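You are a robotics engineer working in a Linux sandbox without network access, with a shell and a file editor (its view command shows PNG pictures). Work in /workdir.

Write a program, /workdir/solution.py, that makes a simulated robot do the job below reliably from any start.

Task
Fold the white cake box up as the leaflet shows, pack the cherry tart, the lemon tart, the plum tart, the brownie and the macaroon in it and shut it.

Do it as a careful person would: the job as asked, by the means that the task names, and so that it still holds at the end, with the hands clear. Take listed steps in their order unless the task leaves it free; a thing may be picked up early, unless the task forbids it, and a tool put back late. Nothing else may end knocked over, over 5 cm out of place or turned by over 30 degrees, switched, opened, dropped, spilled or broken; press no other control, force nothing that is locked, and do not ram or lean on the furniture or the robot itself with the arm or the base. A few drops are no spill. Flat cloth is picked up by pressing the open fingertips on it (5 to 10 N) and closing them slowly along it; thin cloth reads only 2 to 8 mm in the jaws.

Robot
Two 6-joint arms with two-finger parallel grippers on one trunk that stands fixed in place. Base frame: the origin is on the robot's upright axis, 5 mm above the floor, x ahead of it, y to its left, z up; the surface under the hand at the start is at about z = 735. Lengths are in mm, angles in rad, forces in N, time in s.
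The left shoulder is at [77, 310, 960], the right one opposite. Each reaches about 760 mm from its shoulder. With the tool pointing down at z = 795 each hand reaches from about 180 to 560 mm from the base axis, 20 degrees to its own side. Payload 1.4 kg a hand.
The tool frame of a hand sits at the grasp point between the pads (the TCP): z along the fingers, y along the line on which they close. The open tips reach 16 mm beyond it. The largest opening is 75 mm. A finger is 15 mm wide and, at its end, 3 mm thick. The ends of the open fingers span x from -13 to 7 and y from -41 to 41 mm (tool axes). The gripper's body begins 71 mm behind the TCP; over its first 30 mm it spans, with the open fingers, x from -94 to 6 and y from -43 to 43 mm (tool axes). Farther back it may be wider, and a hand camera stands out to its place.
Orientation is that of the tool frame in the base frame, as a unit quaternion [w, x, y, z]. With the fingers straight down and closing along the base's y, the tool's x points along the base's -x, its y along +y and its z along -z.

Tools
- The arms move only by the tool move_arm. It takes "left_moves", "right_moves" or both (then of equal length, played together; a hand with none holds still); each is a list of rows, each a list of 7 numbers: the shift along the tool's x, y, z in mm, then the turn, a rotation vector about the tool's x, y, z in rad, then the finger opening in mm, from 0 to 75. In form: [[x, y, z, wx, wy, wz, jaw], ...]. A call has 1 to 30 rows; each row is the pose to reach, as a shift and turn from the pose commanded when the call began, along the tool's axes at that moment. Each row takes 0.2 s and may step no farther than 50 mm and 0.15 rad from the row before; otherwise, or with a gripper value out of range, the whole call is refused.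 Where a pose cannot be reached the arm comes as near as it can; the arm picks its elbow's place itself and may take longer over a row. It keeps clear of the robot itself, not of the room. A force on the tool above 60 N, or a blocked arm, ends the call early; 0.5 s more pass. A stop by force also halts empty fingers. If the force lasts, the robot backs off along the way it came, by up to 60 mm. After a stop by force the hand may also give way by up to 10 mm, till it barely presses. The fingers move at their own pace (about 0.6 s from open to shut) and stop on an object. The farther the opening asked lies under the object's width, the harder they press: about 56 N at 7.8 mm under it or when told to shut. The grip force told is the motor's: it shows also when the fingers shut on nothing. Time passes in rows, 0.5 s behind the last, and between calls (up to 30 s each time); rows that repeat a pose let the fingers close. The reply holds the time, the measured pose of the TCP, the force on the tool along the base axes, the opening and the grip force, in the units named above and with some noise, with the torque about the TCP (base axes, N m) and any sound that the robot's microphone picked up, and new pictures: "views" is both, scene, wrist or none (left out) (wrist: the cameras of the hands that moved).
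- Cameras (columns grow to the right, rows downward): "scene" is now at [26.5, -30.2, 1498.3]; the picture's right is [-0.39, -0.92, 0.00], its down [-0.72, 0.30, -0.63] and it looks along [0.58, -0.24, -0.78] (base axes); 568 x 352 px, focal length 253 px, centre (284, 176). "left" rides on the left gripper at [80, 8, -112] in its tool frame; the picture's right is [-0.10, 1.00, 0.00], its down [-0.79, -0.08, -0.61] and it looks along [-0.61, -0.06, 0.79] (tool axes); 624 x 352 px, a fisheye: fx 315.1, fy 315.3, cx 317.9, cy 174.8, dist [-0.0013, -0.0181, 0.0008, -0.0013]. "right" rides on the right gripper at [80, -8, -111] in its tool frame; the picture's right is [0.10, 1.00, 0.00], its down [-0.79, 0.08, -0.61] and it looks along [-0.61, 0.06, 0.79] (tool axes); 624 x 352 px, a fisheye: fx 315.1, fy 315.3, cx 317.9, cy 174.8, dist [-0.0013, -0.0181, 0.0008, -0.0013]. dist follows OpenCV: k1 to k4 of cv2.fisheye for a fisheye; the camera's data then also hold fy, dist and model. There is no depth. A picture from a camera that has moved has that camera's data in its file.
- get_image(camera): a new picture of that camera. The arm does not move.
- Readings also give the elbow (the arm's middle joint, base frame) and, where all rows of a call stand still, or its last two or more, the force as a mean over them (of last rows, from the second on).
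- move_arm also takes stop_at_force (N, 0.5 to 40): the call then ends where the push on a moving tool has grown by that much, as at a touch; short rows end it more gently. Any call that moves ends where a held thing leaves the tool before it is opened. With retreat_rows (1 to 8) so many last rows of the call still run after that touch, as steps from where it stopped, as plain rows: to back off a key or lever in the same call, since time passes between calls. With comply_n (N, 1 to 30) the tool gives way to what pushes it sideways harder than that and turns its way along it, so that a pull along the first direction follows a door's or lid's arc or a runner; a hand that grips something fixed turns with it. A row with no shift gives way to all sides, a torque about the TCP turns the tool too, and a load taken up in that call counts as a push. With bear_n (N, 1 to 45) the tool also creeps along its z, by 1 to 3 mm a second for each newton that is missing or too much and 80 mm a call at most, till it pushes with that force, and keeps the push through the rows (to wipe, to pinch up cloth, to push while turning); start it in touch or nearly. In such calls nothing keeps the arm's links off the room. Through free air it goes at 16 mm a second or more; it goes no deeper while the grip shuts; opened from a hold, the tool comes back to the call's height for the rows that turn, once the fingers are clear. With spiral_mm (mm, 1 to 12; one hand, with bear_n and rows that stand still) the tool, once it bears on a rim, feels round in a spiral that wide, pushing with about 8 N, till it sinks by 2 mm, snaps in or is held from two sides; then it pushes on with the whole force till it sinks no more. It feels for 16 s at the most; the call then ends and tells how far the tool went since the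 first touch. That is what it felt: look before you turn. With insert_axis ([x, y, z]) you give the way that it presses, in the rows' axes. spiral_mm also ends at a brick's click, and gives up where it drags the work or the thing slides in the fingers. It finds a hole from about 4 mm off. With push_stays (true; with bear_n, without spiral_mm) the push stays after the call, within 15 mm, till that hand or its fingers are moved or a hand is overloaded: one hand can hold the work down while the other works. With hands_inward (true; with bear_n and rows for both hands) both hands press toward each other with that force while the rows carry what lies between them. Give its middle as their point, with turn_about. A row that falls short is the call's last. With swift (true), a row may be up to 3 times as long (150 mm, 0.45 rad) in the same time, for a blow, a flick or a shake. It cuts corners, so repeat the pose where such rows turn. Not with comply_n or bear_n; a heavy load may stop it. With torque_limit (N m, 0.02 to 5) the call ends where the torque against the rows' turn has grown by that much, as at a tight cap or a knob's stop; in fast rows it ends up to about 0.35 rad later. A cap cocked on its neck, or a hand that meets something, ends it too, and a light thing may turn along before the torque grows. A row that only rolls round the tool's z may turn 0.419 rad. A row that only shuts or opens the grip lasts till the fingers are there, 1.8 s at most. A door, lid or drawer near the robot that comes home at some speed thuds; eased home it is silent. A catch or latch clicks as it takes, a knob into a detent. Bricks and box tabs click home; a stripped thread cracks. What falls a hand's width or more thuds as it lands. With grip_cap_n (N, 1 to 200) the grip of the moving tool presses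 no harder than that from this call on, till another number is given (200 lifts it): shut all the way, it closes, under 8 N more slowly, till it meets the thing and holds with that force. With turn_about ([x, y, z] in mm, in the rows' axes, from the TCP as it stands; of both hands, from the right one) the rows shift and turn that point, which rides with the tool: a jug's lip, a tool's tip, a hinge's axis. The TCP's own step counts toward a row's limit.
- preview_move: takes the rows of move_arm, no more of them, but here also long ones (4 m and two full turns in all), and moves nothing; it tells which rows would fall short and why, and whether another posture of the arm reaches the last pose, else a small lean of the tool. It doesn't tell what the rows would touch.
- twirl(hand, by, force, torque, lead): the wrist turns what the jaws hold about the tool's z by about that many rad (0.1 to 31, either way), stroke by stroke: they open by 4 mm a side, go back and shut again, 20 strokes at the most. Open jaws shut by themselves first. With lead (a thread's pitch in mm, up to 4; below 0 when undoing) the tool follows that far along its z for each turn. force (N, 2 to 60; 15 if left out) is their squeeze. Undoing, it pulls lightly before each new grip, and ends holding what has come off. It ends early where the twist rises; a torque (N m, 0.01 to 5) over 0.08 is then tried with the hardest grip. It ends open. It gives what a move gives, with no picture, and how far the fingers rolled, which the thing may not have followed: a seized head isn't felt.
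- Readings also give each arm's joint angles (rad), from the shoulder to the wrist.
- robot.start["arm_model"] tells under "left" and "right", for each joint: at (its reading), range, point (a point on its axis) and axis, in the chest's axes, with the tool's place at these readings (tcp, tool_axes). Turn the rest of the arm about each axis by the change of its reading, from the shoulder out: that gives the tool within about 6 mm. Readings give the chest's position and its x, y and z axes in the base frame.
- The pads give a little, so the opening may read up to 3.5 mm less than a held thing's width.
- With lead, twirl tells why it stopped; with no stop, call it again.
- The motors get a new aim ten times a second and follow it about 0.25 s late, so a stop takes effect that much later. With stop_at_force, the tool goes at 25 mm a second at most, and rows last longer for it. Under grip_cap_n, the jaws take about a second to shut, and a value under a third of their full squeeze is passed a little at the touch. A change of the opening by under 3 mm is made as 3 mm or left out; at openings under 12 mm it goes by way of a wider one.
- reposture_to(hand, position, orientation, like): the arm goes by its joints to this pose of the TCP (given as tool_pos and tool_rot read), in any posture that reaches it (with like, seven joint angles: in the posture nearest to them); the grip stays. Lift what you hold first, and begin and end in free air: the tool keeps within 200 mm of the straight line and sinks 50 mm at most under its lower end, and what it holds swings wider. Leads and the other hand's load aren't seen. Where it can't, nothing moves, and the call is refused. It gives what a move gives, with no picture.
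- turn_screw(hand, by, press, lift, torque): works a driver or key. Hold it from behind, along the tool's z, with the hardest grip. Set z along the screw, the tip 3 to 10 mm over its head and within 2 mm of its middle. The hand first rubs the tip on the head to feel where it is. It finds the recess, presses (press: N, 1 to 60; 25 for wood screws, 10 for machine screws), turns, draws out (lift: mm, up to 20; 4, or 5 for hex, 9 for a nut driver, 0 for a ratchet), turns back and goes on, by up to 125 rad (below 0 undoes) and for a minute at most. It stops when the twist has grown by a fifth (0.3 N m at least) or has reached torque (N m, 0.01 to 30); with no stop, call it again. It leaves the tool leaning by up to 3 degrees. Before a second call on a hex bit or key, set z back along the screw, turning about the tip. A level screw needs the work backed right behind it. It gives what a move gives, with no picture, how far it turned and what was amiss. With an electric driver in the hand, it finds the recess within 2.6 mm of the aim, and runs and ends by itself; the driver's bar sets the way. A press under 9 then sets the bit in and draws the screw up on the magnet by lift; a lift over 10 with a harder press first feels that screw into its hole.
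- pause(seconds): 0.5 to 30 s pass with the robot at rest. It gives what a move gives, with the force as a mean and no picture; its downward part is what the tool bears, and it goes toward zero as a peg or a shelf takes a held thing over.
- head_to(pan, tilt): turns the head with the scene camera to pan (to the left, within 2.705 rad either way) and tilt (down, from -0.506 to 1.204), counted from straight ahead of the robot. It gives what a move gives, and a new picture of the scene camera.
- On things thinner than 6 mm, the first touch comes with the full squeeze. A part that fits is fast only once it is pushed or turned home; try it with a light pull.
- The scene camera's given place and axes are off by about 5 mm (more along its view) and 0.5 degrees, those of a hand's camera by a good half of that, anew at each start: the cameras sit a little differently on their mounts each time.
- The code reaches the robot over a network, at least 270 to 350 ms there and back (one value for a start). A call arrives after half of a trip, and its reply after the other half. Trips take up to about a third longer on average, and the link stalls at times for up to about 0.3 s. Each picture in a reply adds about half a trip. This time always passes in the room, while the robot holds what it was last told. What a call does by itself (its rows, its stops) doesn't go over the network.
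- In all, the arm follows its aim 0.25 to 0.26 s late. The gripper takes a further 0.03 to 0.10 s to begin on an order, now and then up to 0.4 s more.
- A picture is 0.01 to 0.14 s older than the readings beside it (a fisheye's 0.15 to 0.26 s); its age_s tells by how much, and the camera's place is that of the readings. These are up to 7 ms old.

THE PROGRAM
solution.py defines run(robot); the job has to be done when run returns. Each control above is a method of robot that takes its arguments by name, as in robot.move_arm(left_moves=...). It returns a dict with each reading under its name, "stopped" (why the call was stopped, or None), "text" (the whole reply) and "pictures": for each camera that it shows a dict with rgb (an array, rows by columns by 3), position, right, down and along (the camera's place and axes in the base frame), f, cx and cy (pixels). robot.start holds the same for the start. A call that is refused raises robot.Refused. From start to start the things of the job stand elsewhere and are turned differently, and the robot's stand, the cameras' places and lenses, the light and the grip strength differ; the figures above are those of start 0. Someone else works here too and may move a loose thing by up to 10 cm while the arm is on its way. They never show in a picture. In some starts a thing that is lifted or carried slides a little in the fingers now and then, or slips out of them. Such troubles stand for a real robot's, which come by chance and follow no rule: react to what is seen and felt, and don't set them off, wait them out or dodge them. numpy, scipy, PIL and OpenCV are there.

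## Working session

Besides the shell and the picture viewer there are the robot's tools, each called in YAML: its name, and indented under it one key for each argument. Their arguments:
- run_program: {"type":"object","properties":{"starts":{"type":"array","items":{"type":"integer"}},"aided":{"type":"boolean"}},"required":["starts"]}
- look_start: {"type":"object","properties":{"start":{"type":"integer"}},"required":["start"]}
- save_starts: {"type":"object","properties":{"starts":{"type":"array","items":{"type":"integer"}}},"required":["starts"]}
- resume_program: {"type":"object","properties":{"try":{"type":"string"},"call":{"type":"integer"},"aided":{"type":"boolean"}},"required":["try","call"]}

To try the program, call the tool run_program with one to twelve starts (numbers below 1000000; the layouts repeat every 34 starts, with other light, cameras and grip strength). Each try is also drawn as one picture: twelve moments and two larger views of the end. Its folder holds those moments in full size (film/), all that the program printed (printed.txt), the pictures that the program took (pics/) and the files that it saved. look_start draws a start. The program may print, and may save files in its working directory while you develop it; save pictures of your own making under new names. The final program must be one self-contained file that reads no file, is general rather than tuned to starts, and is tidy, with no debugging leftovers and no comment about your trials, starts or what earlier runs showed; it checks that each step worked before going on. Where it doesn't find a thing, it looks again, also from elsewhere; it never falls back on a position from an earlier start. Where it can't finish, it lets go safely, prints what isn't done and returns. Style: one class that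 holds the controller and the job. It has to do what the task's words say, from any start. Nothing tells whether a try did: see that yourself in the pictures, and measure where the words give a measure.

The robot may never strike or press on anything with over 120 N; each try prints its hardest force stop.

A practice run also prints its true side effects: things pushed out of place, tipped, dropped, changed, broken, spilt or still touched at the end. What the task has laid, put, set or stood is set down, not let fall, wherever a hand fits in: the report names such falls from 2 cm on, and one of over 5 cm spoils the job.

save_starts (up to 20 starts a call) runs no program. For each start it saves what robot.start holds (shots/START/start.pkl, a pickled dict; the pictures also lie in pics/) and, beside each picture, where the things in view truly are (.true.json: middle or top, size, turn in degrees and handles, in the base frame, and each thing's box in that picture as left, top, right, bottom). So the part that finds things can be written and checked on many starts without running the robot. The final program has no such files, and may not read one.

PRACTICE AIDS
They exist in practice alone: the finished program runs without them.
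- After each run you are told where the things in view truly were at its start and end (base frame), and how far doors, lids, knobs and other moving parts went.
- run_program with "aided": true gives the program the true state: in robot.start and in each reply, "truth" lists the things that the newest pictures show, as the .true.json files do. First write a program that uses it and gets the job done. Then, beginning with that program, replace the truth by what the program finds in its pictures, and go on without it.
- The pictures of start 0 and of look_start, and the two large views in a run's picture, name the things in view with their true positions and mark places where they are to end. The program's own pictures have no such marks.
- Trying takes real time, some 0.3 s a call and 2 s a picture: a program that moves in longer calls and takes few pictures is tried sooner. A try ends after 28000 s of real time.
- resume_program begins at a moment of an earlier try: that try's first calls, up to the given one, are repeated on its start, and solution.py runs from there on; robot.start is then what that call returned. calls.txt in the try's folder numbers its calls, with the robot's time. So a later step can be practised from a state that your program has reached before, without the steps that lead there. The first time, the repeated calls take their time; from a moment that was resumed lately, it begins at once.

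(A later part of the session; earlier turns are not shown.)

run_program:
  starts: [141,145,106,119,130,132,103,134,140]
  aided: true

```text
start 141: the program ran to its end; ended at 160 s after 72 calls; force stops 0; side effects: none; picture: runs/171_start141/film.png
truly, at the start (base frame, mm): white cake box middle [427.0, -176.0, 751.0], turned -161.0 degrees; cherry tart middle [368.0, 200.0, 773.0], turned 180.0 degrees; white cake box inside top [427.0, -177.0, 753.0], turned -161.0 degrees; lemon tart middle [448.0, 199.0, 773.0], turned -143.0 degrees; plum tart middle [528.0, 198.0, 773.0], turned -106.0 degrees; brownie middle [403.0, 125.0, 774.0], turned -172.0 degrees; macaroon middle [493.0, 124.0, 774.0], turned 180.0 degrees; white cake box right front ear middle [281.0, -111.0, 751.0], turned to 0.0 degrees (shut 90.0, open 0.0); white cake box front wall middle [392.0, -74.0, 751.0], turned to -0.0 degrees (shut 90.0, open 0.0); white cake box wall top middle [384.0, -52.0, 751.0], turned to -0.0 degrees (shut 90.0, open 0.0); white cake box inner wall middle [376.0, -30.0, 751.0], turned to 0.0 degrees (shut 90.0, open 0.0); white cake box right side middle [316.0, -214.0, 751.0], turned to 0.0 degrees (shut 90.0, open 0.0); cooling board middle [448.0, 162.0, 756.0], turned -90.0 degrees; white cake box left front ear middle [502.0, -35.0, 751.0], turned to 0.0 degrees (shut 90.0, open 0.0); white cake box right back ear middle [351.0, -315.0, 751.0], turned to 0.0 degrees (shut 90.0, open 0.0); white cake box left side middle [537.0, -138.0, 751.0], turned to 0.0 degrees (shut 90.0, open 0.0)
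truly, at the end (base frame, mm): white cake box middle [427.0, -176.0, 751.0], turned -161.0 degrees; cherry tart middle [368.0, 200.0, 773.0], turned 179.0 degrees; white cake box inside top [427.0, -177.0, 753.0], turned -161.0 degrees; lemon tart middle [448.0, 199.0, 773.0], turned -143.0 degrees; plum tart middle [528.0, 198.0, 773.0], turned -106.0 degrees; brownie middle [404.0, 126.0, 774.0], turned -172.0 degrees; macaroon middle [493.0, 124.0, 774.0], turned 180.0 degrees; cooling board middle [448.0, 162.0, 756.0], turned -90.0 degrees; white cake box inner wall middle [376.0, -30.0, 751.0], turned to 0.0 degrees (shut 90.0, open 0.0); white cake box wall top middle [384.0, -52.0, 751.0], turned to -0.0 degrees (shut 90.0, open 0.0); white cake box left front ear middle [502.0, -35.0, 751.0], turned to 0.0 degrees (shut 90.0, open 0.0); white cake box front wall middle [392.0, -74.0, 751.0], turned to -0.0 degrees (shut 90.0, open 0.0); white cake box right front ear middle [281.0, -111.0, 751.0], turned to 0.0 degrees (shut 90.0, open 0.0); white cake box right lid wing middle [394.0, -411.0, 751.0], turned to 0.0 degrees (shut 90.0, open 0.0); white cake box left side middle [537.0, -138.0, 751.0], turned to 0.0 degrees (shut 90.0, open 0.0); white cake box right back ear middle [351.0, -315.0, 751.0], turned to 0.0 degrees (shut 90.0, open 0.0)
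truly, parts that move: white cake box right front ear turns from 90 (shut) to 0 (open) degrees: 0 at the start, 0 to 0 on the way, 0 at the end; white cake box front wall turns from 90 (shut) to 0 (open) degrees: -0 at the start, -0 to -0 on the way, -0 at the end; white cake box wall top turns from 90 (shut) to 0 (open) degrees: -0 at the start, -0 to -0 on the way, -0 at the end; white cake box inner wall turns from 90 (shut) to 0 (open) degrees: 0 at the start, 0 to 0 on the way, 0 at the end; white cake box right side turns from 90 (shut) to 0 (open) degrees: 0 at the start, 0 to 0 on the way, 0 at the end; white cake box left front ear turns from 90 (shut) to 0 (open) degrees: 0 at the start, 0 to 0 on the way, 0 at the end; white cake box right back ear turns from 90 (shut) to 0 (open) degrees: 0 at the start, 0 to 0 on the way, 0 at the end; white cake box left side turns from 90 (shut) to 0 (open) degrees: 0 at the start, 0 to 0 on the way, 0 at the end

start 145: the program ran to its end; ended at 162 s after 66 calls; force stops 0; side effects: cherry tart broken; plum tart broken; picture: runs/171_start145/film.png
truly, at the start (base frame, mm): white cake box middle [487.0, -250.0, 750.0], turned 11.0 degrees; cherry tart middle [608.0, 114.0, 771.0], turned -7.0 degrees; white cake box inside top [487.0, -248.0, 752.0], turned 11.0 degrees; lemon tart middle [529.0, 125.0, 771.0], turned 30.0 degrees; plum tart middle [450.0, 135.0, 771.0], turned 67.0 degrees; brownie middle [582.0, 193.0, 773.0], turned 1.0 degrees; macaroon middle [493.0, 204.0, 773.0], turned -7.0 degrees; white cake box left lid wing middle [341.0, -62.0, 750.0], turned to 0.0 degrees (shut 90.0, open 0.0); white cake box left back ear middle [352.0, -168.0, 750.0], turned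 to 0.0 degrees (shut 90.0, open 0.0); white cake box lid middle [447.0, -44.0, 750.0], turned to 0.0 degrees (shut 90.0, open 0.0); white cake box back wall middle [467.0, -145.0, 750.0], turned to -0.0 degrees (shut 90.0, open 0.0); white cake box left side middle [372.0, -272.0, 750.0], turned to -0.0 degrees (shut 90.0, open 0.0); white cake box lid flap middle [428.0, 51.0, 750.0], turned to 0.1 degrees (shut 90.0, open 0.0); white cake box right lid wing middle [552.0, -21.0, 750.0], turned to 0.0 degrees (shut 90.0, open 0.0); white cake box right back ear middle [581.0, -123.0, 750.0], turned to 0.0 degrees (shut 90.0, open 0.0); white cake box left front ear middle [393.0, -379.0, 750.0], turned to -0.0 degrees (shut 90.0, open 0.0)
truly, at the end (base frame, mm): white cake box middle [487.0, -250.0, 750.0], turned 11.0 degrees; cherry tart middle [609.0, 116.0, 771.0], turned -4.0 degrees; white cake box inside top [487.0, -248.0, 752.0], turned 11.0 degrees; lemon tart middle [527.0, 129.0, 771.0], turned 30.0 degrees; plum tart middle [452.0, 133.0, 771.0], turned 64.0 degrees; brownie middle [582.0, 194.0, 773.0], turned 2.0 degrees; macaroon middle [493.0, 204.0, 773.0], turned -7.0 degrees; cooling board middle [533.0, 161.0, 755.0], turned 83.0 degrees; white cake box lid flap middle [428.0, 51.0, 750.0], turned to 0.1 degrees (shut 90.0, open 0.0); white cake box right lid wing middle [552.0, -21.0, 750.0], turned to 0.0 degrees (shut 90.0, open 0.0); white cake box lid middle [447.0, -44.0, 750.0], turned to 0.0 degrees (shut 90.0, open 0.0); white cake box left front ear middle [393.0, -379.0, 750.0], turned to -0.0 degrees (shut 90.0, open 0.0); white cake box right back ear middle [581.0, -123.0, 750.0], turned to 0.0 degrees (shut 90.0, open 0.0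); white cake box left side middle [372.0, -272.0, 750.0], turned to -0.0 degrees (shut 90.0, open 0.0); white cake box left lid wing middle [341.0, -62.0, 750.0], turned to 0.0 degrees (shut 90.0, open 0.0); white cake box back wall middle [467.0, -145.0, 750.0], turned to -0.0 degrees (shut 90.0, open 0.0)
truly, parts that move: white cake box left lid wing turns from 90 (shut) to 0 (open) degrees: 0 at the start, 0 to 0 on the way, 0 at the end; white cake box left back ear turns from 90 (shut) to 0 (open) degrees: 0 at the start, 0 to 0 on the way, 0 at the end; white cake box lid turns from 90 (shut) to 0 (open) degrees: 0 at the start, 0 to 0 on the way, 0 at the end; white cake box back wall turns from 90 (shut) to 0 (open) degrees: -0 at the start, -0 to -0 on the way, -0 at the end; white cake box left side turns from 90 (shut) to 0 (open) degrees: -0 at the start, -0 to -0 on the way, -0 at the end; white cake box lid flap turns from 90 (shut) to 0 (open) degrees: 0.1 at the start, 0.1 to 0.1 on the way, 0.1 at the end; white cake box right lid wing turns from 90 (shut) to 0 (open) degrees: 0 at the start, 0 to 0 on the way, 0 at the end; white cake box right back ear turns from 90 (shut) to 0 (open) degrees: 0 at the start, 0 to 0 on the way, 0 at the end

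start 106: the program ran to its end; ended at 157 s after 65 calls; force stops 0; side effects: none; picture: runs/171_start106/film.png
truly, at the start (base frame, mm): white cake box middle [488.0, -15.0, 742.0], turned 171.0 degrees; cherry tart middle [450.0, 364.0, 763.0], turned 177.0 degrees; white cake box inside top [488.0, -17.0, 743.0], turned 171.0 degrees; lemon tart middle [530.0, 359.0, 763.0], turned -146.0 degrees; plum tart middle [609.0, 355.0, 763.0], turned -109.0 degrees; brownie middle [481.0, 288.0, 764.0], turned -175.0 degrees; macaroon middle [571.0, 282.0, 765.0], turned 177.0 degrees; white cake box right side middle [372.0, 4.0, 742.0], turned to 0.0 degrees (shut 90.0, open 0.0); white cake box right back ear middle [355.0, -102.0, 742.0], turned to 0.0 degrees (shut 90.0, open 0.0); white cake box right front ear middle [390.0, 111.0, 742.0], turned to 0.0 degrees (shut 90.0, open 0.0); white cake box right lid wing middle [348.0, -207.0, 742.0], turned to 0.0 degrees (shut 90.0, open 0.0); white cake box back wall middle [471.0, -121.0, 742.0], turned to -0.0 degrees (shut 90.0, open 0.0); white cake box front wall middle [505.0, 91.0, 742.0], turned to -0.0 degrees (shut 90.0, open 0.0); white cake box wall top middle [509.0, 114.0, 742.0], turned to -0.0 degrees (shut 90.0, open 0.0); white cake box inner wall middle [513.0, 137.0, 742.0], turned to 0.0 degrees (shut 90.0, open 0.0); white cake box lid middle [454.0, -222.0, 742.0], turned to 0.0 degrees (shut 90.0, open 0.0)
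truly, at the end (base frame, mm): white cake box middle [488.0, -15.0, 742.0], turned 171.0 degrees; cherry tart middle [447.0, 364.0, 763.0], turned 178.0 degrees; white cake box inside top [488.0, -17.0, 743.0], turned 171.0 degrees; lemon tart middle [529.0, 361.0, 763.0], turned -146.0 degrees; plum tart middle [608.0, 355.0, 763.0], turned -108.0 degrees; brownie middle [480.0, 289.0, 764.0], turned -176.0 degrees; macaroon middle [571.0, 282.0, 765.0], turned 177.0 degrees; cooling board middle [528.0, 322.0, 746.0], turned -93.0 degrees; white cake box inner wall middle [513.0, 137.0, 742.0], turned to 0.0 degrees (shut 90.0, open 0.0); white cake box wall top middle [509.0, 114.0, 742.0], turned to -0.0 degrees (shut 90.0, open 0.0); white cake box right front ear middle [390.0, 111.0, 742.0], turned to 0.0 degrees (shut 90.0, open 0.0); white cake box front wall middle [505.0, 91.0, 742.0], turned to -0.0 degrees (shut 90.0, open 0.0); white cake box left front ear middle [621.0, 74.0, 742.0], turned to 0.0 degrees (shut 90.0, open 0.0); white cake box right side middle [372.0, 4.0, 742.0], turned to 0.0 degrees (shut 90.0, open 0.0); white cake box left side middle [604.0, -34.0, 742.0], turned to 0.0 degrees (shut 90.0, open 0.0); white cake box lid flap middle [439.0, -318.0, 742.0], turned to 0.0 degrees (shut 90.0, open 0.0)
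truly, parts that move: white cake box right side turns from 90 (shut) to 0 (open) degrees: 0 at the start, 0 to 0 on the way, 0 at the end; white cake box right back ear turns from 90 (shut) to 0 (open) degrees: 0 at the start, 0 to 0 on the way, 0 at the end; white cake box right front ear turns from 90 (shut) to 0 (open) degrees: 0 at the start, 0 to 0 on the way, 0 at the end; white cake box right lid wing turns from 90 (shut) to 0 (open) degrees: 0 at the start, 0 to 0 on the way, 0 at the end; white cake box back wall turns from 90 (shut) to 0 (open) degrees: -0 at the start, -0 to -0 on the way, -0 at the end; white cake box front wall turns from 90 (shut) to 0 (open) degrees: -0 at the start, -0 to -0 on the way, -0 at the end; white cake box wall top turns from 90 (shut) to 0 (open) degrees: -0 at the start, -0 to -0 on the way, -0 at the end; white cake box inner wall turns from 90 (shut) to 0 (open) degrees: 0 at the start, 0 to 0 on the way, 0 at the end

start 119: the program ran to its end; ended at 172 s after 77 calls; force stops 0; side effects: none; picture: runs/171_start119/film.png
truly, at the start (base frame, mm): white cake box middle [407.0, -139.0, 737.0], turned -177.0 degrees; cherry tart middle [449.0, 129.0, 758.0], turned -96.0 degrees; white cake box inside top [407.0, -141.0, 738.0], turned -177.0 degrees; lemon tart middle [458.0, 208.0, 758.0], turned -59.0 degrees; plum tart middle [467.0, 288.0, 758.0], turned -22.0 degrees; brownie middle [527.0, 156.0, 759.0], turned -88.0 degrees; macaroon middle [537.0, 245.0, 760.0], turned -96.0 degrees; white cake box right front ear middle [284.0, -37.0, 737.0], turned to 0.0 degrees (shut 90.0, open 0.0); white cake box right side middle [290.0, -146.0, 737.0], turned to 0.0 degrees (shut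 90.0, open 0.0); white cake box front wall middle [401.0, -32.0, 737.0], turned to -0.0 degrees (shut 90.0, open 0.0); white cake box wall top middle [400.0, -9.0, 737.0], turned to -0.0 degrees (shut 90.0, open 0.0); white cake box inner wall middle [398.0, 15.0, 737.0], turned to 0.0 degrees (shut 90.0, open 0.0); white cake box right back ear middle [296.0, -252.0, 737.0], turned to 0.0 degrees (shut 90.0, open 0.0); white cake box back wall middle [413.0, -247.0, 737.0], turned to -0.0 degrees (shut 90.0, open 0.0); white cake box left front ear middle [518.0, -24.0, 737.0], turned to 0.0 degrees (shut 90.0, open 0.0); white cake box left side middle [524.0, -133.0, 737.0], turned to 0.0 degrees (shut 90.0, open 0.0)
truly, at the end (base frame, mm): white cake box middle [407.0, -139.0, 737.0], turned -177.0 degrees; cherry tart middle [449.0, 130.0, 758.0], turned -95.0 degrees; white cake box inside top [407.0, -141.0, 738.0], turned -177.0 degrees; lemon tart middle [457.0, 210.0, 758.0], turned -59.0 degrees; plum tart middle [464.0, 287.0, 758.0], turned -22.0 degrees; brownie middle [525.0, 155.0, 759.0], turned -90.0 degrees; macaroon middle [537.0, 245.0, 760.0], turned -96.0 degrees; cooling board middle [495.0, 204.0, 741.0], turned -6.0 degrees; white cake box left front ear middle [518.0, -24.0, 737.0], turned to 0.0 degrees (shut 90.0, open 0.0); white cake box inner wall middle [398.0, 15.0, 737.0], turned to 0.0 degrees (shut 90.0, open 0.0); white cake box wall top middle [400.0, -9.0, 737.0], turned to -0.0 degrees (shut 90.0, open 0.0); white cake box front wall middle [401.0, -32.0, 737.0], turned to -0.0 degrees (shut 90.0, open 0.0); white cake box right lid wing middle [311.0, -357.0, 737.0], turned to 0.0 degrees (shut 90.0, open 0.0); white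 cake box left side middle [524.0, -133.0, 737.0], turned to 0.0 degrees (shut 90.0, open 0.0); white cake box lid flap middle [423.0, -446.0, 737.0], turned to 0.0 degrees (shut 90.0, open 0.0); box leaflet middle [760.0, -61.0, 868.0], turned -93.0 degrees
truly, parts that move: white cake box right front ear turns from 90 (shut) to 0 (open) degrees: 0 at the start, 0 to 0 on the way, 0 at the end; white cake box right side turns from 90 (shut) to 0 (open) degrees: 0 at the start, 0 to 0 on the way, 0 at the end; white cake box front wall turns from 90 (shut) to 0 (open) degrees: -0 at the start, -0 to -0 on the way, -0 at the end; white cake box wall top turns from 90 (shut) to 0 (open) degrees: -0 at the start, -0 to -0 on the way, -0 at the end; white cake box inner wall turns from 90 (shut) to 0 (open) degrees: 0 at the start, 0 to 0 on the way, 0 at the end; white cake box right back ear turns from 90 (shut) to 0 (open) degrees: 0 at the start, 0 to 0 on the way, 0 at the end; white cake box back wall turns from 90 (shut) to 0 (open) degrees: -0 at the start, -0 to -0 on the way, -0 at the end; white cake box left front ear turns from 90 (shut) to 0 (open) degrees: 0 at the start, 0 to 0 on the way, 0 at the end

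start 130: the program ran to its end; ended at 163 s after 68 calls; force stops 0; side effects: none; picture: runs/171_start130/film.png
truly, at the start (base frame, mm): white cake box middle [420.0, -83.0, 749.0], turned -165.0 degrees; cherry tart middle [314.0, 300.0, 771.0], turned 163.0 degrees; white cake box inside top [421.0, -85.0, 751.0], turned -165.0 degrees; lemon tart middle [390.0, 276.0, 771.0], turned -160.0 degrees; plum tart middle [466.0, 252.0, 771.0], turned -123.0 degrees; brownie middle [325.0, 218.0, 772.0], turned 171.0 degrees; macaroon middle [411.0, 191.0, 772.0], turned 163.0 degrees; white cake box right front ear middle [279.0, -9.0, 749.0], turned to 0.0 degrees (shut 90.0, open 0.0); white cake box right side middle [307.0, -114.0, 749.0], turned to 0.0 degrees (shut 90.0, open 0.0); white cake box front wall middle [392.0, 21.0, 749.0], turned to -0.0 degrees (shut 90.0, open 0.0); white cake box wall top middle [386.0, 44.0, 749.0], turned to -0.0 degrees (shut 90.0, open 0.0); white cake box inner wall middle [379.0, 66.0, 749.0], turned to 0.0 degrees (shut 90.0, open 0.0); cooling board middle [379.0, 241.0, 754.0], turned -107.0 degrees; white cake box right back ear middle [336.0, -217.0, 749.0], turned to 0.0 degrees (shut 90.0, open 0.0); white cake box left front ear middle [504.0, 53.0, 749.0], turned to 0.0 degrees (shut 90.0, open 0.0); white cake box back wall middle [449.0, -186.0, 749.0], turned to -0.0 degrees (shut 90.0, open 0.0)
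truly, at the end (base frame, mm): white cake box middle [420.0, -83.0, 749.0], turned -165.0 degrees; cherry tart middle [311.0, 300.0, 771.0], turned 166.0 degrees; white cake box inside top [421.0, -85.0, 751.0], turned -165.0 degrees; lemon tart middle [390.0, 278.0, 771.0], turned -162.0 degrees; plum tart middle [466.0, 253.0, 771.0], turned -124.0 degrees; brownie middle [323.0, 217.0, 772.0], turned 172.0 degrees; macaroon middle [411.0, 191.0, 772.0], turned 163.0 degrees; cooling board middle [379.0, 241.0, 754.0], turned -107.0 degrees; white cake box inner wall middle [379.0, 66.0, 749.0], turned to 0.0 degrees (shut 90.0, open 0.0); white cake box wall top middle [386.0, 44.0, 749.0], turned to -0.0 degrees (shut 90.0, open 0.0); white cake box front wall middle [392.0, 21.0, 749.0], turned to -0.0 degrees (shut 90.0, open 0.0); white cake box right front ear middle [279.0, -9.0, 749.0], turned to 0.0 degrees (shut 90.0, open 0.0); white cake box left front ear middle [504.0, 53.0, 749.0], turned to 0.0 degrees (shut 90.0, open 0.0); white cake box right lid wing middle [373.0, -316.0, 749.0], turned to 0.0 degrees (shut 90.0, open 0.0); white cake box right side middle [307.0, -114.0, 749.0], turned to 0.0 degrees (shut 90.0, open 0.0); white cake box left side middle [533.0, -52.0, 749.0], turned to 0.0 degrees (shut 90.0, open 0.0)
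truly, parts that move: white cake box right front ear turns from 90 (shut) to 0 (open) degrees: 0 at the start, 0 to 0 on the way, 0 at the end; white cake box right side turns from 90 (shut) to 0 (open) degrees: 0 at the start, 0 to 0 on the way, 0 at the end; white cake box front wall turns from 90 (shut) to 0 (open) degrees: -0 at the start, -0 to -0 on the way, -0 at the end; white cake box wall top turns from 90 (shut) to 0 (open) degrees: -0 at the start, -0 to -0 on the way, -0 at the end; white cake box inner wall turns from 90 (shut) to 0 (open) degrees: 0 at the start, 0 to 0 on the way, 0 at the end; white cake box right back ear turns from 90 (shut) to 0 (open) degrees: 0 at the start, 0 to 0 on the way, 0 at the end; white cake box left front ear turns from 90 (shut) to 0 (open) degrees: 0 at the start, 0 to 0 on the way, 0 at the end; white cake box back wall turns from 90 (shut) to 0 (open) degrees: -0 at the start, -0 to -0 on the way, -0 at the end

start 132: the program ran to its end; ended at 160 s after 61 calls; force stops 0; side effects: cherry tart broken; lemon tart broken; plum tart broken; plum tart was let fall 3 cm into its place; picture: runs/171_start132/film.png
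truly, at the start (base frame, mm): white cake box middle [485.0, -19.0, 738.0], turned -168.0 degrees; cherry tart middle [411.0, 355.0, 759.0], turned 155.0 degrees; white cake box inside top [486.0, -21.0, 740.0], turned -168.0 degrees; lemon tart middle [483.0, 320.0, 759.0], turned -168.0 degrees; plum tart middle [555.0, 286.0, 759.0], turned -131.0 degrees; brownie middle [411.0, 272.0, 761.0], turned 163.0 degrees; macaroon middle [492.0, 233.0, 761.0], turned 155.0 degrees; white cake box right front ear middle [349.0, 64.0, 738.0], turned to 0.0 degrees (shut 90.0, open 0.0); white cake box right side middle [370.0, -42.0, 738.0], turned to 0.0 degrees (shut 90.0, open 0.0); white cake box right back ear middle [392.0, -147.0, 738.0], turned to 0.0 degrees (shut 90.0, open 0.0); white cake box front wall middle [464.0, 86.0, 738.0], turned to -0.0 degrees (shut 90.0, open 0.0); white cake box wall top middle [459.0, 110.0, 738.0], turned to -0.0 degrees (shut 90.0, open 0.0); cooling board middle [468.0, 287.0, 743.0], turned -115.0 degrees; white cake box inner wall middle [454.0, 133.0, 738.0], turned to 0.0 degrees (shut 90.0, open 0.0); white cake box back wall middle [507.0, -124.0, 738.0], turned to -0.0 degrees (shut 90.0, open 0.0); white cake box right lid wing middle [422.0, -248.0, 738.0], turned to 0.0 degrees (shut 90.0, open 0.0)
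truly, at the end (base frame, mm): white cake box middle [485.0, -19.0, 738.0], turned -168.0 degrees; cherry tart middle [418.0, 363.0, 759.0], turned 153.0 degrees; white cake box inside top [486.0, -21.0, 740.0], turned -168.0 degrees; lemon tart middle [484.0, 320.0, 759.0], turned -169.0 degrees; plum tart middle [564.0, 291.0, 759.0], turned -130.0 degrees; brownie middle [416.0, 272.0, 761.0], turned 164.0 degrees; macaroon middle [492.0, 233.0, 761.0], turned 155.0 degrees; cooling board middle [468.0, 287.0, 743.0], turned -115.0 degrees; white cake box inner wall middle [454.0, 133.0, 738.0], turned to 0.0 degrees (shut 90.0, open 0.0); white cake box wall top middle [459.0, 110.0, 738.0], turned to -0.0 degrees (shut 90.0, open 0.0); white cake box front wall middle [464.0, 86.0, 738.0], turned to -0.0 degrees (shut 90.0, open 0.0); white cake box right front ear middle [349.0, 64.0, 738.0], turned to 0.0 degrees (shut 90.0, open 0.0); white cake box left front ear middle [578.0, 111.0, 738.0], turned to 0.0 degrees (shut 90.0, open 0.0); white cake box right side middle [370.0, -42.0, 738.0], turned to 0.0 degrees (shut 90.0, open 0.0); white cake box left side middle [600.0, 4.0, 738.0], turned to 0.0 degrees (shut 90.0, open 0.0); white cake box right lid wing middle [422.0, -248.0, 738.0], turned to 0.0 degrees (shut 90.0, open 0.0)
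truly, parts that move: white cake box right front ear turns from 90 (shut) to 0 (open) degrees: 0 at the start, 0 to 0 on the way, 0 at the end; white cake box right side turns from 90 (shut) to 0 (open) degrees: 0 at the start, 0 to 0 on the way, 0 at the end; white cake box right back ear turns from 90 (shut) to 0 (open) degrees: 0 at the start, 0 to 0 on the way, 0 at the end; white cake box front wall turns from 90 (shut) to 0 (open) degrees: -0 at the start, -0 to -0 on the way, -0 at the end; white cake box wall top turns from 90 (shut) to 0 (open) degrees: -0 at the start, -0 to -0 on the way, -0 at the end; white cake box inner wall turns from 90 (shut) to 0 (open) degrees: 0 at the start, 0 to 0 on the way, 0 at the end; white cake box back wall turns from 90 (shut) to 0 (open) degrees: -0 at the start, -0 to -0 on the way, -0 at the end; white cake box right lid wing turns from 90 (shut) to 0 (open) degrees: 0 at the start, 0 to 0 on the way, 0 at the end

start 103: the program ran to its end; ended at 139 s after 53 calls; force stops 0; side effects: none; picture: runs/171_start103/film.png
truly, at the start (base frame, mm): white cake box middle [507.0, -183.0, 744.0], turned -161.0 degrees; cherry tart middle [500.0, 230.0, 765.0], turned 52.0 degrees; white cake box inside top [508.0, -185.0, 745.0], turned -161.0 degrees; lemon tart middle [450.0, 168.0, 765.0], turned 89.0 degrees; plum tart middle [400.0, 106.0, 765.0], turned 126.0 degrees; brownie middle [420.0, 249.0, 766.0], turned 60.0 degrees; macaroon middle [363.0, 179.0, 767.0], turned 52.0 degrees; cooling board middle [421.0, 191.0, 748.0], turned 142.0 degrees; white cake box right front ear middle [361.0, -117.0, 744.0], turned to 0.0 degrees (shut 90.0, open 0.0); white cake box inner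 wall middle [458.0, -37.0, 744.0], turned to 0.0 degrees (shut 90.0, open 0.0); white cake box wall top middle [465.0, -59.0, 744.0], turned to -0.0 degrees (shut 90.0, open 0.0); white cake box right side middle [396.0, -220.0, 744.0], turned to 0.0 degrees (shut 90.0, open 0.0); white cake box front wall middle [473.0, -82.0, 744.0], turned to -0.0 degrees (shut 90.0, open 0.0); white cake box right back ear middle [430.0, -321.0, 744.0], turned to 0.0 degrees (shut 90.0, open 0.0); white cake box left front ear middle [583.0, -43.0, 744.0], turned to 0.0 degrees (shut 90.0, open 0.0); white cake box back wall middle [541.0, -285.0, 744.0], turned to -0.0 degrees (shut 90.0, open 0.0)
truly, at the end (base frame, mm): white cake box middle [507.0, -183.0, 744.0], turned -161.0 degrees; cherry tart middle [470.0, 231.0, 765.0], turned 52.0 degrees; white cake box inside top [508.0, -185.0, 745.0], turned -161.0 degrees; lemon tart middle [451.0, 170.0, 765.0], turned 87.0 degrees; plum tart middle [399.0, 107.0, 765.0], turned 125.0 degrees; brownie middle [421.0, 250.0, 766.0], turned 62.0 degrees; macaroon middle [363.0, 179.0, 767.0], turned 52.0 degrees; cooling board middle [421.0, 191.0, 748.0], turned 142.0 degrees; white cake box inner wall middle [458.0, -37.0, 744.0], turned to 0.0 degrees (shut 90.0, open 0.0); white cake box wall top middle [465.0, -59.0, 744.0], turned to -0.0 degrees (shut 90.0, open 0.0); white cake box right lid wing middle [472.0, -418.0, 744.0], turned to 0.0 degrees (shut 90.0, open 0.0); white cake box left front ear middle [583.0, -43.0, 744.0], turned to 0.0 degrees (shut 90.0, open 0.0); white cake box front wall middle [473.0, -82.0, 744.0], turned to -0.0 degrees (shut 90.0, open 0.0); white cake box right back ear middle [430.0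, -321.0, 744.0], turned to 0.0 degrees (shut 90.0, open 0.0); white cake box right front ear middle [361.0, -117.0, 744.0], turned to 0.0 degrees (shut 90.0, open 0.0); white cake box right side middle [396.0, -220.0, 744.0], turned to 0.0 degrees (shut 90.0, open 0.0)
truly, parts that move: white cake box right front ear turns from 90 (shut) to 0 (open) degrees: 0 at the start, 0 to 0 on the way, 0 at the end; white cake box inner wall turns from 90 (shut) to 0 (open) degrees: 0 at the start, 0 to 0 on the way, 0 at the end; white cake box wall top turns from 90 (shut) to 0 (open) degrees: -0 at the start, -0 to -0 on the way, -0 at the end; white cake box right side turns from 90 (shut) to 0 (open) degrees: 0 at the start, 0 to 0 on the way, 0 at the end; white cake box front wall turns from 90 (shut) to 0 (open) degrees: -0 at the start, -0 to -0 on the way, -0 at the end; white cake box right back ear turns from 90 (shut) to 0 (open) degrees: 0 at the start, 0 to 0 on the way, 0 at the end; white cake box left front ear turns from 90 (shut) to 0 (open) degrees: 0 at the start, 0 to 0 on the way, 0 at the end; white cake box back wall turns from 90 (shut) to 0 (open) degrees: -0 at the start, -0 to -0 on the way, -0 at the end

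start 134: the program ran to its end; ended at 138 s after 56 calls; force stops 0; side effects: none; picture: runs/171_start134/film.png
truly, at the start (base frame, mm): white cake box middle [437.0, -155.0, 745.0], turned -154.0 degrees; cherry tart middle [516.0, 118.0, 767.0], turned 8.0 degrees; white cake box inside top [438.0, -157.0, 747.0], turned -154.0 degrees; lemon tart middle [436.0, 108.0, 767.0], turned 45.0 degrees; plum tart middle [357.0, 98.0, 767.0], turned 82.0 degrees; brownie middle [470.0, 187.0, 768.0], turned 16.0 degrees; macaroon middle [381.0, 176.0, 768.0], turned 8.0 degrees; white cake box right front ear middle [284.0, -110.0, 745.0], turned to 0.0 degrees (shut 90.0, open 0.0); cooling board middle [431.0, 144.0, 750.0], turned 98.0 degrees; white cake box front wall middle [389.0, -59.0, 745.0], turned to -0.0 degrees (shut 90.0, open 0.0); white cake box wall top middle [379.0, -38.0, 745.0], turned to -0.0 degrees (shut 90.0, open 0.0); white cake box inner wall middle [368.0, -17.0, 745.0], turned to 0.0 degrees (shut 90.0, open 0.0); white cake box right side middle [332.0, -208.0, 745.0], turned to 0.0 degrees (shut 90.0, open 0.0); white cake box left front ear middle [493.0, -6.0, 745.0], turned to 0.0 degrees (shut 90.0, open 0.0); white cake box right back ear middle [380.0, -303.0, 745.0], turned to 0.0 degrees (shut 90.0, open 0.0); white cake box left side middle [542.0, -103.0, 745.0], turned to 0.0 degrees (shut 90.0, open 0.0)
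truly, at the end (base frame, mm): white cake box middle [437.0, -155.0, 745.0], turned -154.0 degrees; cherry tart middle [514.0, 120.0, 767.0], turned 8.0 degrees; white cake box inside top [438.0, -157.0, 747.0], turned -154.0 degrees; lemon tart middle [430.0, 137.0, 767.0], turned 45.0 degrees; plum tart middle [356.0, 98.0, 767.0], turned 82.0 degrees; brownie middle [471.0, 187.0, 768.0], turned 16.0 degrees; macaroon middle [381.0, 176.0, 768.0], turned 8.0 degrees; cooling board middle [431.0, 144.0, 750.0], turned 98.0 degrees; white cake box left front ear middle [493.0, -6.0, 745.0], turned to 0.0 degrees (shut 90.0, open 0.0); white cake box inner wall middle [368.0, -17.0, 745.0], turned to 0.0 degrees (shut 90.0, open 0.0); white cake box wall top middle [379.0, -38.0, 745.0], turned to -0.0 degrees (shut 90.0, open 0.0); white cake box front wall middle [389.0, -59.0, 745.0], turned to -0.0 degrees (shut 90.0, open 0.0); white cake box left side middle [542.0, -103.0, 745.0], turned to 0.0 degrees (shut 90.0, open 0.0); white cake box right lid wing middle [435.0, -393.0, 745.0], turned to 0.0 degrees (shut 90.0, open 0.0); white cake box right back ear middle [380.0, -303.0, 745.0], turned to 0.0 degrees (shut 90.0, open 0.0); white cake box right front ear middle [284.0, -110.0, 745.0], turned to 0.0 degrees (shut 90.0, open 0.0)
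truly, parts that move: white cake box right front ear turns from 90 (shut) to 0 (open) degrees: 0 at the start, 0 to 0 on the way, 0 at the end; white cake box front wall turns from 90 (shut) to 0 (open) degrees: -0 at the start, -0 to -0 on the way, -0 at the end; white cake box wall top turns from 90 (shut) to 0 (open) degrees: -0 at the start, -0 to -0 on the way, -0 at the end; white cake box inner wall turns from 90 (shut) to 0 (open) degrees: 0 at the start, 0 to 0 on the way, 0 at the end; white cake box right side turns from 90 (shut) to 0 (open) degrees: 0 at the start, 0 to 0 on the way, 0 at the end; white cake box left front ear turns from 90 (shut) to 0 (open) degrees: 0 at the start, 0 to 0 on the way, 0 at the end; white cake box right back ear turns from 90 (shut) to 0 (open) degrees: 0 at the start, 0 to 0 on the way, 0 at the end; white cake box left side turns from 90 (shut) to 0 (open) degrees: 0 at the start, 0 to 0 on the way, 0 at the end

start 140: the program ran to its end; ended at 158 s after 64 calls; force stops 0; side effects: brownie broken; picture: runs/171_start140/film.png
truly, at the start (base frame, mm): white cake box middle [488.0, -15.0, 742.0], turned 171.0 degrees; cherry tart middle [450.0, 364.0, 763.0], turned 177.0 degrees; white cake box inside top [488.0, -17.0, 743.0], turned 171.0 degrees; lemon tart middle [530.0, 359.0, 763.0], turned -146.0 degrees; plum tart middle [609.0, 355.0, 763.0], turned -109.0 degrees; brownie middle [481.0, 288.0, 764.0], turned -175.0 degrees; macaroon middle [571.0, 282.0, 765.0], turned 177.0 degrees; white cake box right side middle [372.0, 4.0, 742.0], turned to 0.0 degrees (shut 90.0, open 0.0); white cake box right back ear middle [355.0, -102.0, 742.0], turned to 0.0 degrees (shut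 90.0, open 0.0); white cake box right front ear middle [390.0, 111.0, 742.0], turned to 0.0 degrees (shut 90.0, open 0.0); cooling board middle [528.0, 322.0, 746.0], turned -93.0 degrees; white cake box right lid wing middle [348.0, -207.0, 742.0], turned to 0.0 degrees (shut 90.0, open 0.0); white cake box back wall middle [471.0, -121.0, 742.0], turned to -0.0 degrees (shut 90.0, open 0.0); white cake box inner wall middle [513.0, 137.0, 742.0], turned to 0.0 degrees (shut 90.0, open 0.0); white cake box front wall middle [505.0, 91.0, 742.0], turned to -0.0 degrees (shut 90.0, open 0.0); white cake box wall top middle [509.0, 114.0, 742.0], turned to -0.0 degrees (shut 90.0, open 0.0)
truly, at the end (base frame, mm): white cake box middle [488.0, -15.0, 742.0], turned 171.0 degrees; cherry tart middle [448.0, 367.0, 763.0], turned 178.0 degrees; white cake box inside top [488.0, -17.0, 743.0], turned 171.0 degrees; lemon tart middle [530.0, 360.0, 763.0], turned -146.0 degrees; plum tart middle [608.0, 354.0, 763.0], turned -108.0 degrees; brownie middle [483.0, 287.0, 764.0], turned -176.0 degrees; macaroon middle [571.0, 282.0, 765.0], turned 177.0 degrees; cooling board middle [528.0, 322.0, 746.0], turned -93.0 degrees; white cake box inner wall middle [513.0, 137.0, 742.0], turned to 0.0 degrees (shut 90.0, open 0.0); white cake box wall top middle [509.0, 114.0, 742.0], turned to -0.0 degrees (shut 90.0, open 0.0); white cake box right front ear middle [390.0, 111.0, 742.0], turned to 0.0 degrees (shut 90.0, open 0.0); white cake box front wall middle [505.0, 91.0, 742.0], turned to -0.0 degrees (shut 90.0, open 0.0); white cake box left front ear middle [621.0, 74.0, 742.0], turned to 0.0 degrees (shut 90.0, open 0.0); white cake box right side middle [372.0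, 4.0, 742.0], turned to 0.0 degrees (shut 90.0, open 0.0); white cake box left side middle [604.0, -34.0, 742.0], turned to 0.0 degrees (shut 90.0, open 0.0); white cake box lid flap middle [439.0, -318.0, 742.0], turned to 0.0 degrees (shut 90.0, open 0.0)
truly, parts that move: white cake box right side turns from 90 (shut) to 0 (open) degrees: 0 at the start, 0 to 0 on the way, 0 at the end; white cake box right back ear turns from 90 (shut) to 0 (open) degrees: 0 at the start, 0 to 0 on the way, 0 at the end; white cake box right front ear turns from 90 (shut) to 0 (open) degrees: 0 at the start, 0 to 0 on the way, 0 at the end; white cake box right lid wing turns from 90 (shut) to 0 (open) degrees: 0 at the start, 0 to 0 on the way, 0 at the end; white cake box back wall turns from 90 (shut) to 0 (open) degrees: -0 at the start, -0 to -0 on the way, -0 at the end; white cake box inner wall turns from 90 (shut) to 0 (open) degrees: 0 at the start, 0 to 0 on the way, 0 at the end; white cake box front wall turns from 90 (shut) to 0 (open) degrees: -0 at the start, -0 to -0 on the way, -0 at the end; white cake box wall top turns from 90 (shut) to 0 (open) degrees: -0 at the start, -0 to -0 on the way, -0 at the end
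```

```bash
cd /workdir/runs; for d in 171_*; do echo == $d; grep -E "@" $d/notes.txt | sed 's/^ *[0-9]* //; s/@ //' | cut -c1-170; done
```

```text
== 171_start103
cher LOST
lemo 44.5-0.4:0.2 41.4-1.2:0.9 38.3-0.5:2.4 up 37.8:1.5 (1,-0) 2.3 (0,-0)
plum 45.2-0.3:0.1*0.7 42.1-1.9:1.4*0.0 39.0-1.9:2.6*2.8 up 37.4:2.8 (2,1) 2.4 (2,1)
brow 38.5-1.1:1.1 35.4-0.7:2.0 up 34.7:1.8 (2,-0) 2.3 (2,-0)
== 171_start106
cher 46.0-0.9:0.2 42.9-0.7:0.3*0.6 39.8-0.4:1.5*0.9 36.7-0.7:2.9*2.7 up 36.0:3.2 (1,-0) 2.8 (1,-0)
lemo 44.5-0.6:8.0 up 44.4:0.5 (1,-0) 0.3 (0,-0)
plum 45.2-0.1:0.1 42.1-0.8:1.0 39.0-0.6:2.0 up 38.4:1.7 (-0,0) 0.9 (-0,-0)
brow 38.5-0.8:1.2 35.4-0.1:2.9*3.0 up 35.3:3.0 (0,0) 2.6 (-1,-0)
== 171_start119
cher 46.0-0.9:0.5 42.9-0.9:0.5 39.8-0.6:1.0*1.2 36.7-0.9:2.5 up 35.8:2.4 (1,-1) 2.4 (1,-1)
lemo 44.5-1.7:0.5*0.7 41.4-0.5:0.8 38.3-1.1:2.1 up 37.2:1.5 (2,-1) 2.3 (1,-1)
plum 45.2-0.1:0.8 42.1+3.8:0.0*0.0 39.0-0.6:1.9*0.9 35.9-0.1:3.1*2.5 up 35.8:2.0 (3,-0) 3.1 (2,-1)
brow 38.5-1.5:1.3 35.4-1.0:2.0 up 34.4:1.9 (1,-1) 2.0 (1,-1)
== 171_start130
cher 46.0+0.0:0.4 42.9+0.4:0.7 39.8-1.6:1.7*1.3 36.7-0.8:2.6 up 35.9:3.1 (1,1) 2.4 (1,1)
lemo 44.5-2.0:0.8 41.4-0.1:0.8 38.3-1.6:1.3*2.0 up 36.7:1.2 (0,-0) 1.2 (0,-0)
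plum 45.2-0.3:0.7 42.1-0.8:1.1 39.0-1.2:2.1*1.8 up 37.8:1.6 (-1,0) 1.2 (-1,0)
brow 38.5+1.3:0.1 35.4+0.1:2.3 up 35.5:2.7 (1,0) 1.9 (-1,1)
== 171_start132
cher 46.0-0.9:0.6 42.9-1.9:0.5 39.8+0.2:0.7 36.7+0.0:0.1 up 36.7:0.0 (20,40) 0.2 (18,40)
lemo 44.5+0.1:0.6 41.4+0.5:0.0 38.3-0.2:2.0 up 38.1:1.5 (-1,1) 0.9 (-1,-0)
plum 45.2-0.1:0.4 42.1+0.3:0.1 39.0-0.1:0.1 35.9-2.1:2.4 up 35.6:0.2 (18,38) 0.0 (20,42)
brow 38.5-0.4:0.1 35.4-1.6:1.5 up 34.0:1.8 (-0,2) 3.2 (0,5)
== 171_start134
cher 46.0+0.2:0.1 42.9-0.7:1.3*1.0 39.8-0.2:2.7*2.5 up 39.6:2.4 (1,1) 2.4 (-0,0)
lemo LOST
plum 45.2-0.5:0.5 42.1-0.3:1.1*1.5 up 41.8:1.2 (0,1) 1.8 (0,1)
brow 38.5+0.0:11.0 up 38.3:3.2 (0,3) 1.8 (1,4)
== 171_start140
cher 46.0-0.9:0.7 42.9+0.4:1.3 39.8-1.3:6.0 up 38.5:6.2 (1,1) 6.3 (1,1)
lemo 44.5-0.8:1.3 41.4+0.0:1.4 38.3-1.7:6.6 up 36.6:5.9 (1,-0) 6.9 (0,-0)
plum 45.2-0.4:0.3 42.1+0.1:1.3 39.0-0.9:6.0*6.0 up 38.1:5.2 (-0,-1) 6.0 (-1,-2)
brow 38.5-0.4:0.7 35.4+0.1:0.0 32.3-0.1:0.6 up 32.6:2.8 (1,1) 2.4 (1,2)
== 171_start141
cher 46.0-0.9:0.5 42.9-0.9:0.5 39.8-0.6:0.7*0.3 36.7-0.3:1.7*1.6 up 36.4:1.4 (1,-1) 1.6 (0,-1)
lemo 44.5+0.9:0.0 41.4+0.6:0.4 38.3+0.1:0.9*0.8 35.2-0.5:1.9*1.8 up 34.7:2.2 (1,-0) 2.0 (0,0)
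plum 45.2-0.4:0.6 42.1-1.2:0.2 39.0-0.9:1.2 35.9-0.3:3.0*2.7 up 35.6:2.2 (1,0) 1.8 (-0,0)
brow 38.5-0.4:0.9 35.4-0.1:5.1*5.0 up 35.3:5.1 (1,-0) 4.8 (1,-1)
== 171_start145
cher 46.0-0.9:0.1 42.9-1.8:0.4 39.8+0.0:0.3 36.7-0.4:0.2 up 36.4:0.2 (0,1) 0.1 (-0,1)
lemo 44.5-2.0:5.9*0.7 41.4+0.3:0.2 38.3+0.3:1.1 35.2+0.3:0.0 up 35.6:0.1 (24,37) 0.1 (23,40)
plum 45.2-0.5:0.5 42.1+0.1:0.0 39.0+0.1:1.0 35.9-2.5:3.7 up 35.6:0.1 (22,39) 0.0 (22,41)
brow 38.5-1.1:2.8 up 37.4:2.8 (1,1) 2.9 (0,0)
```

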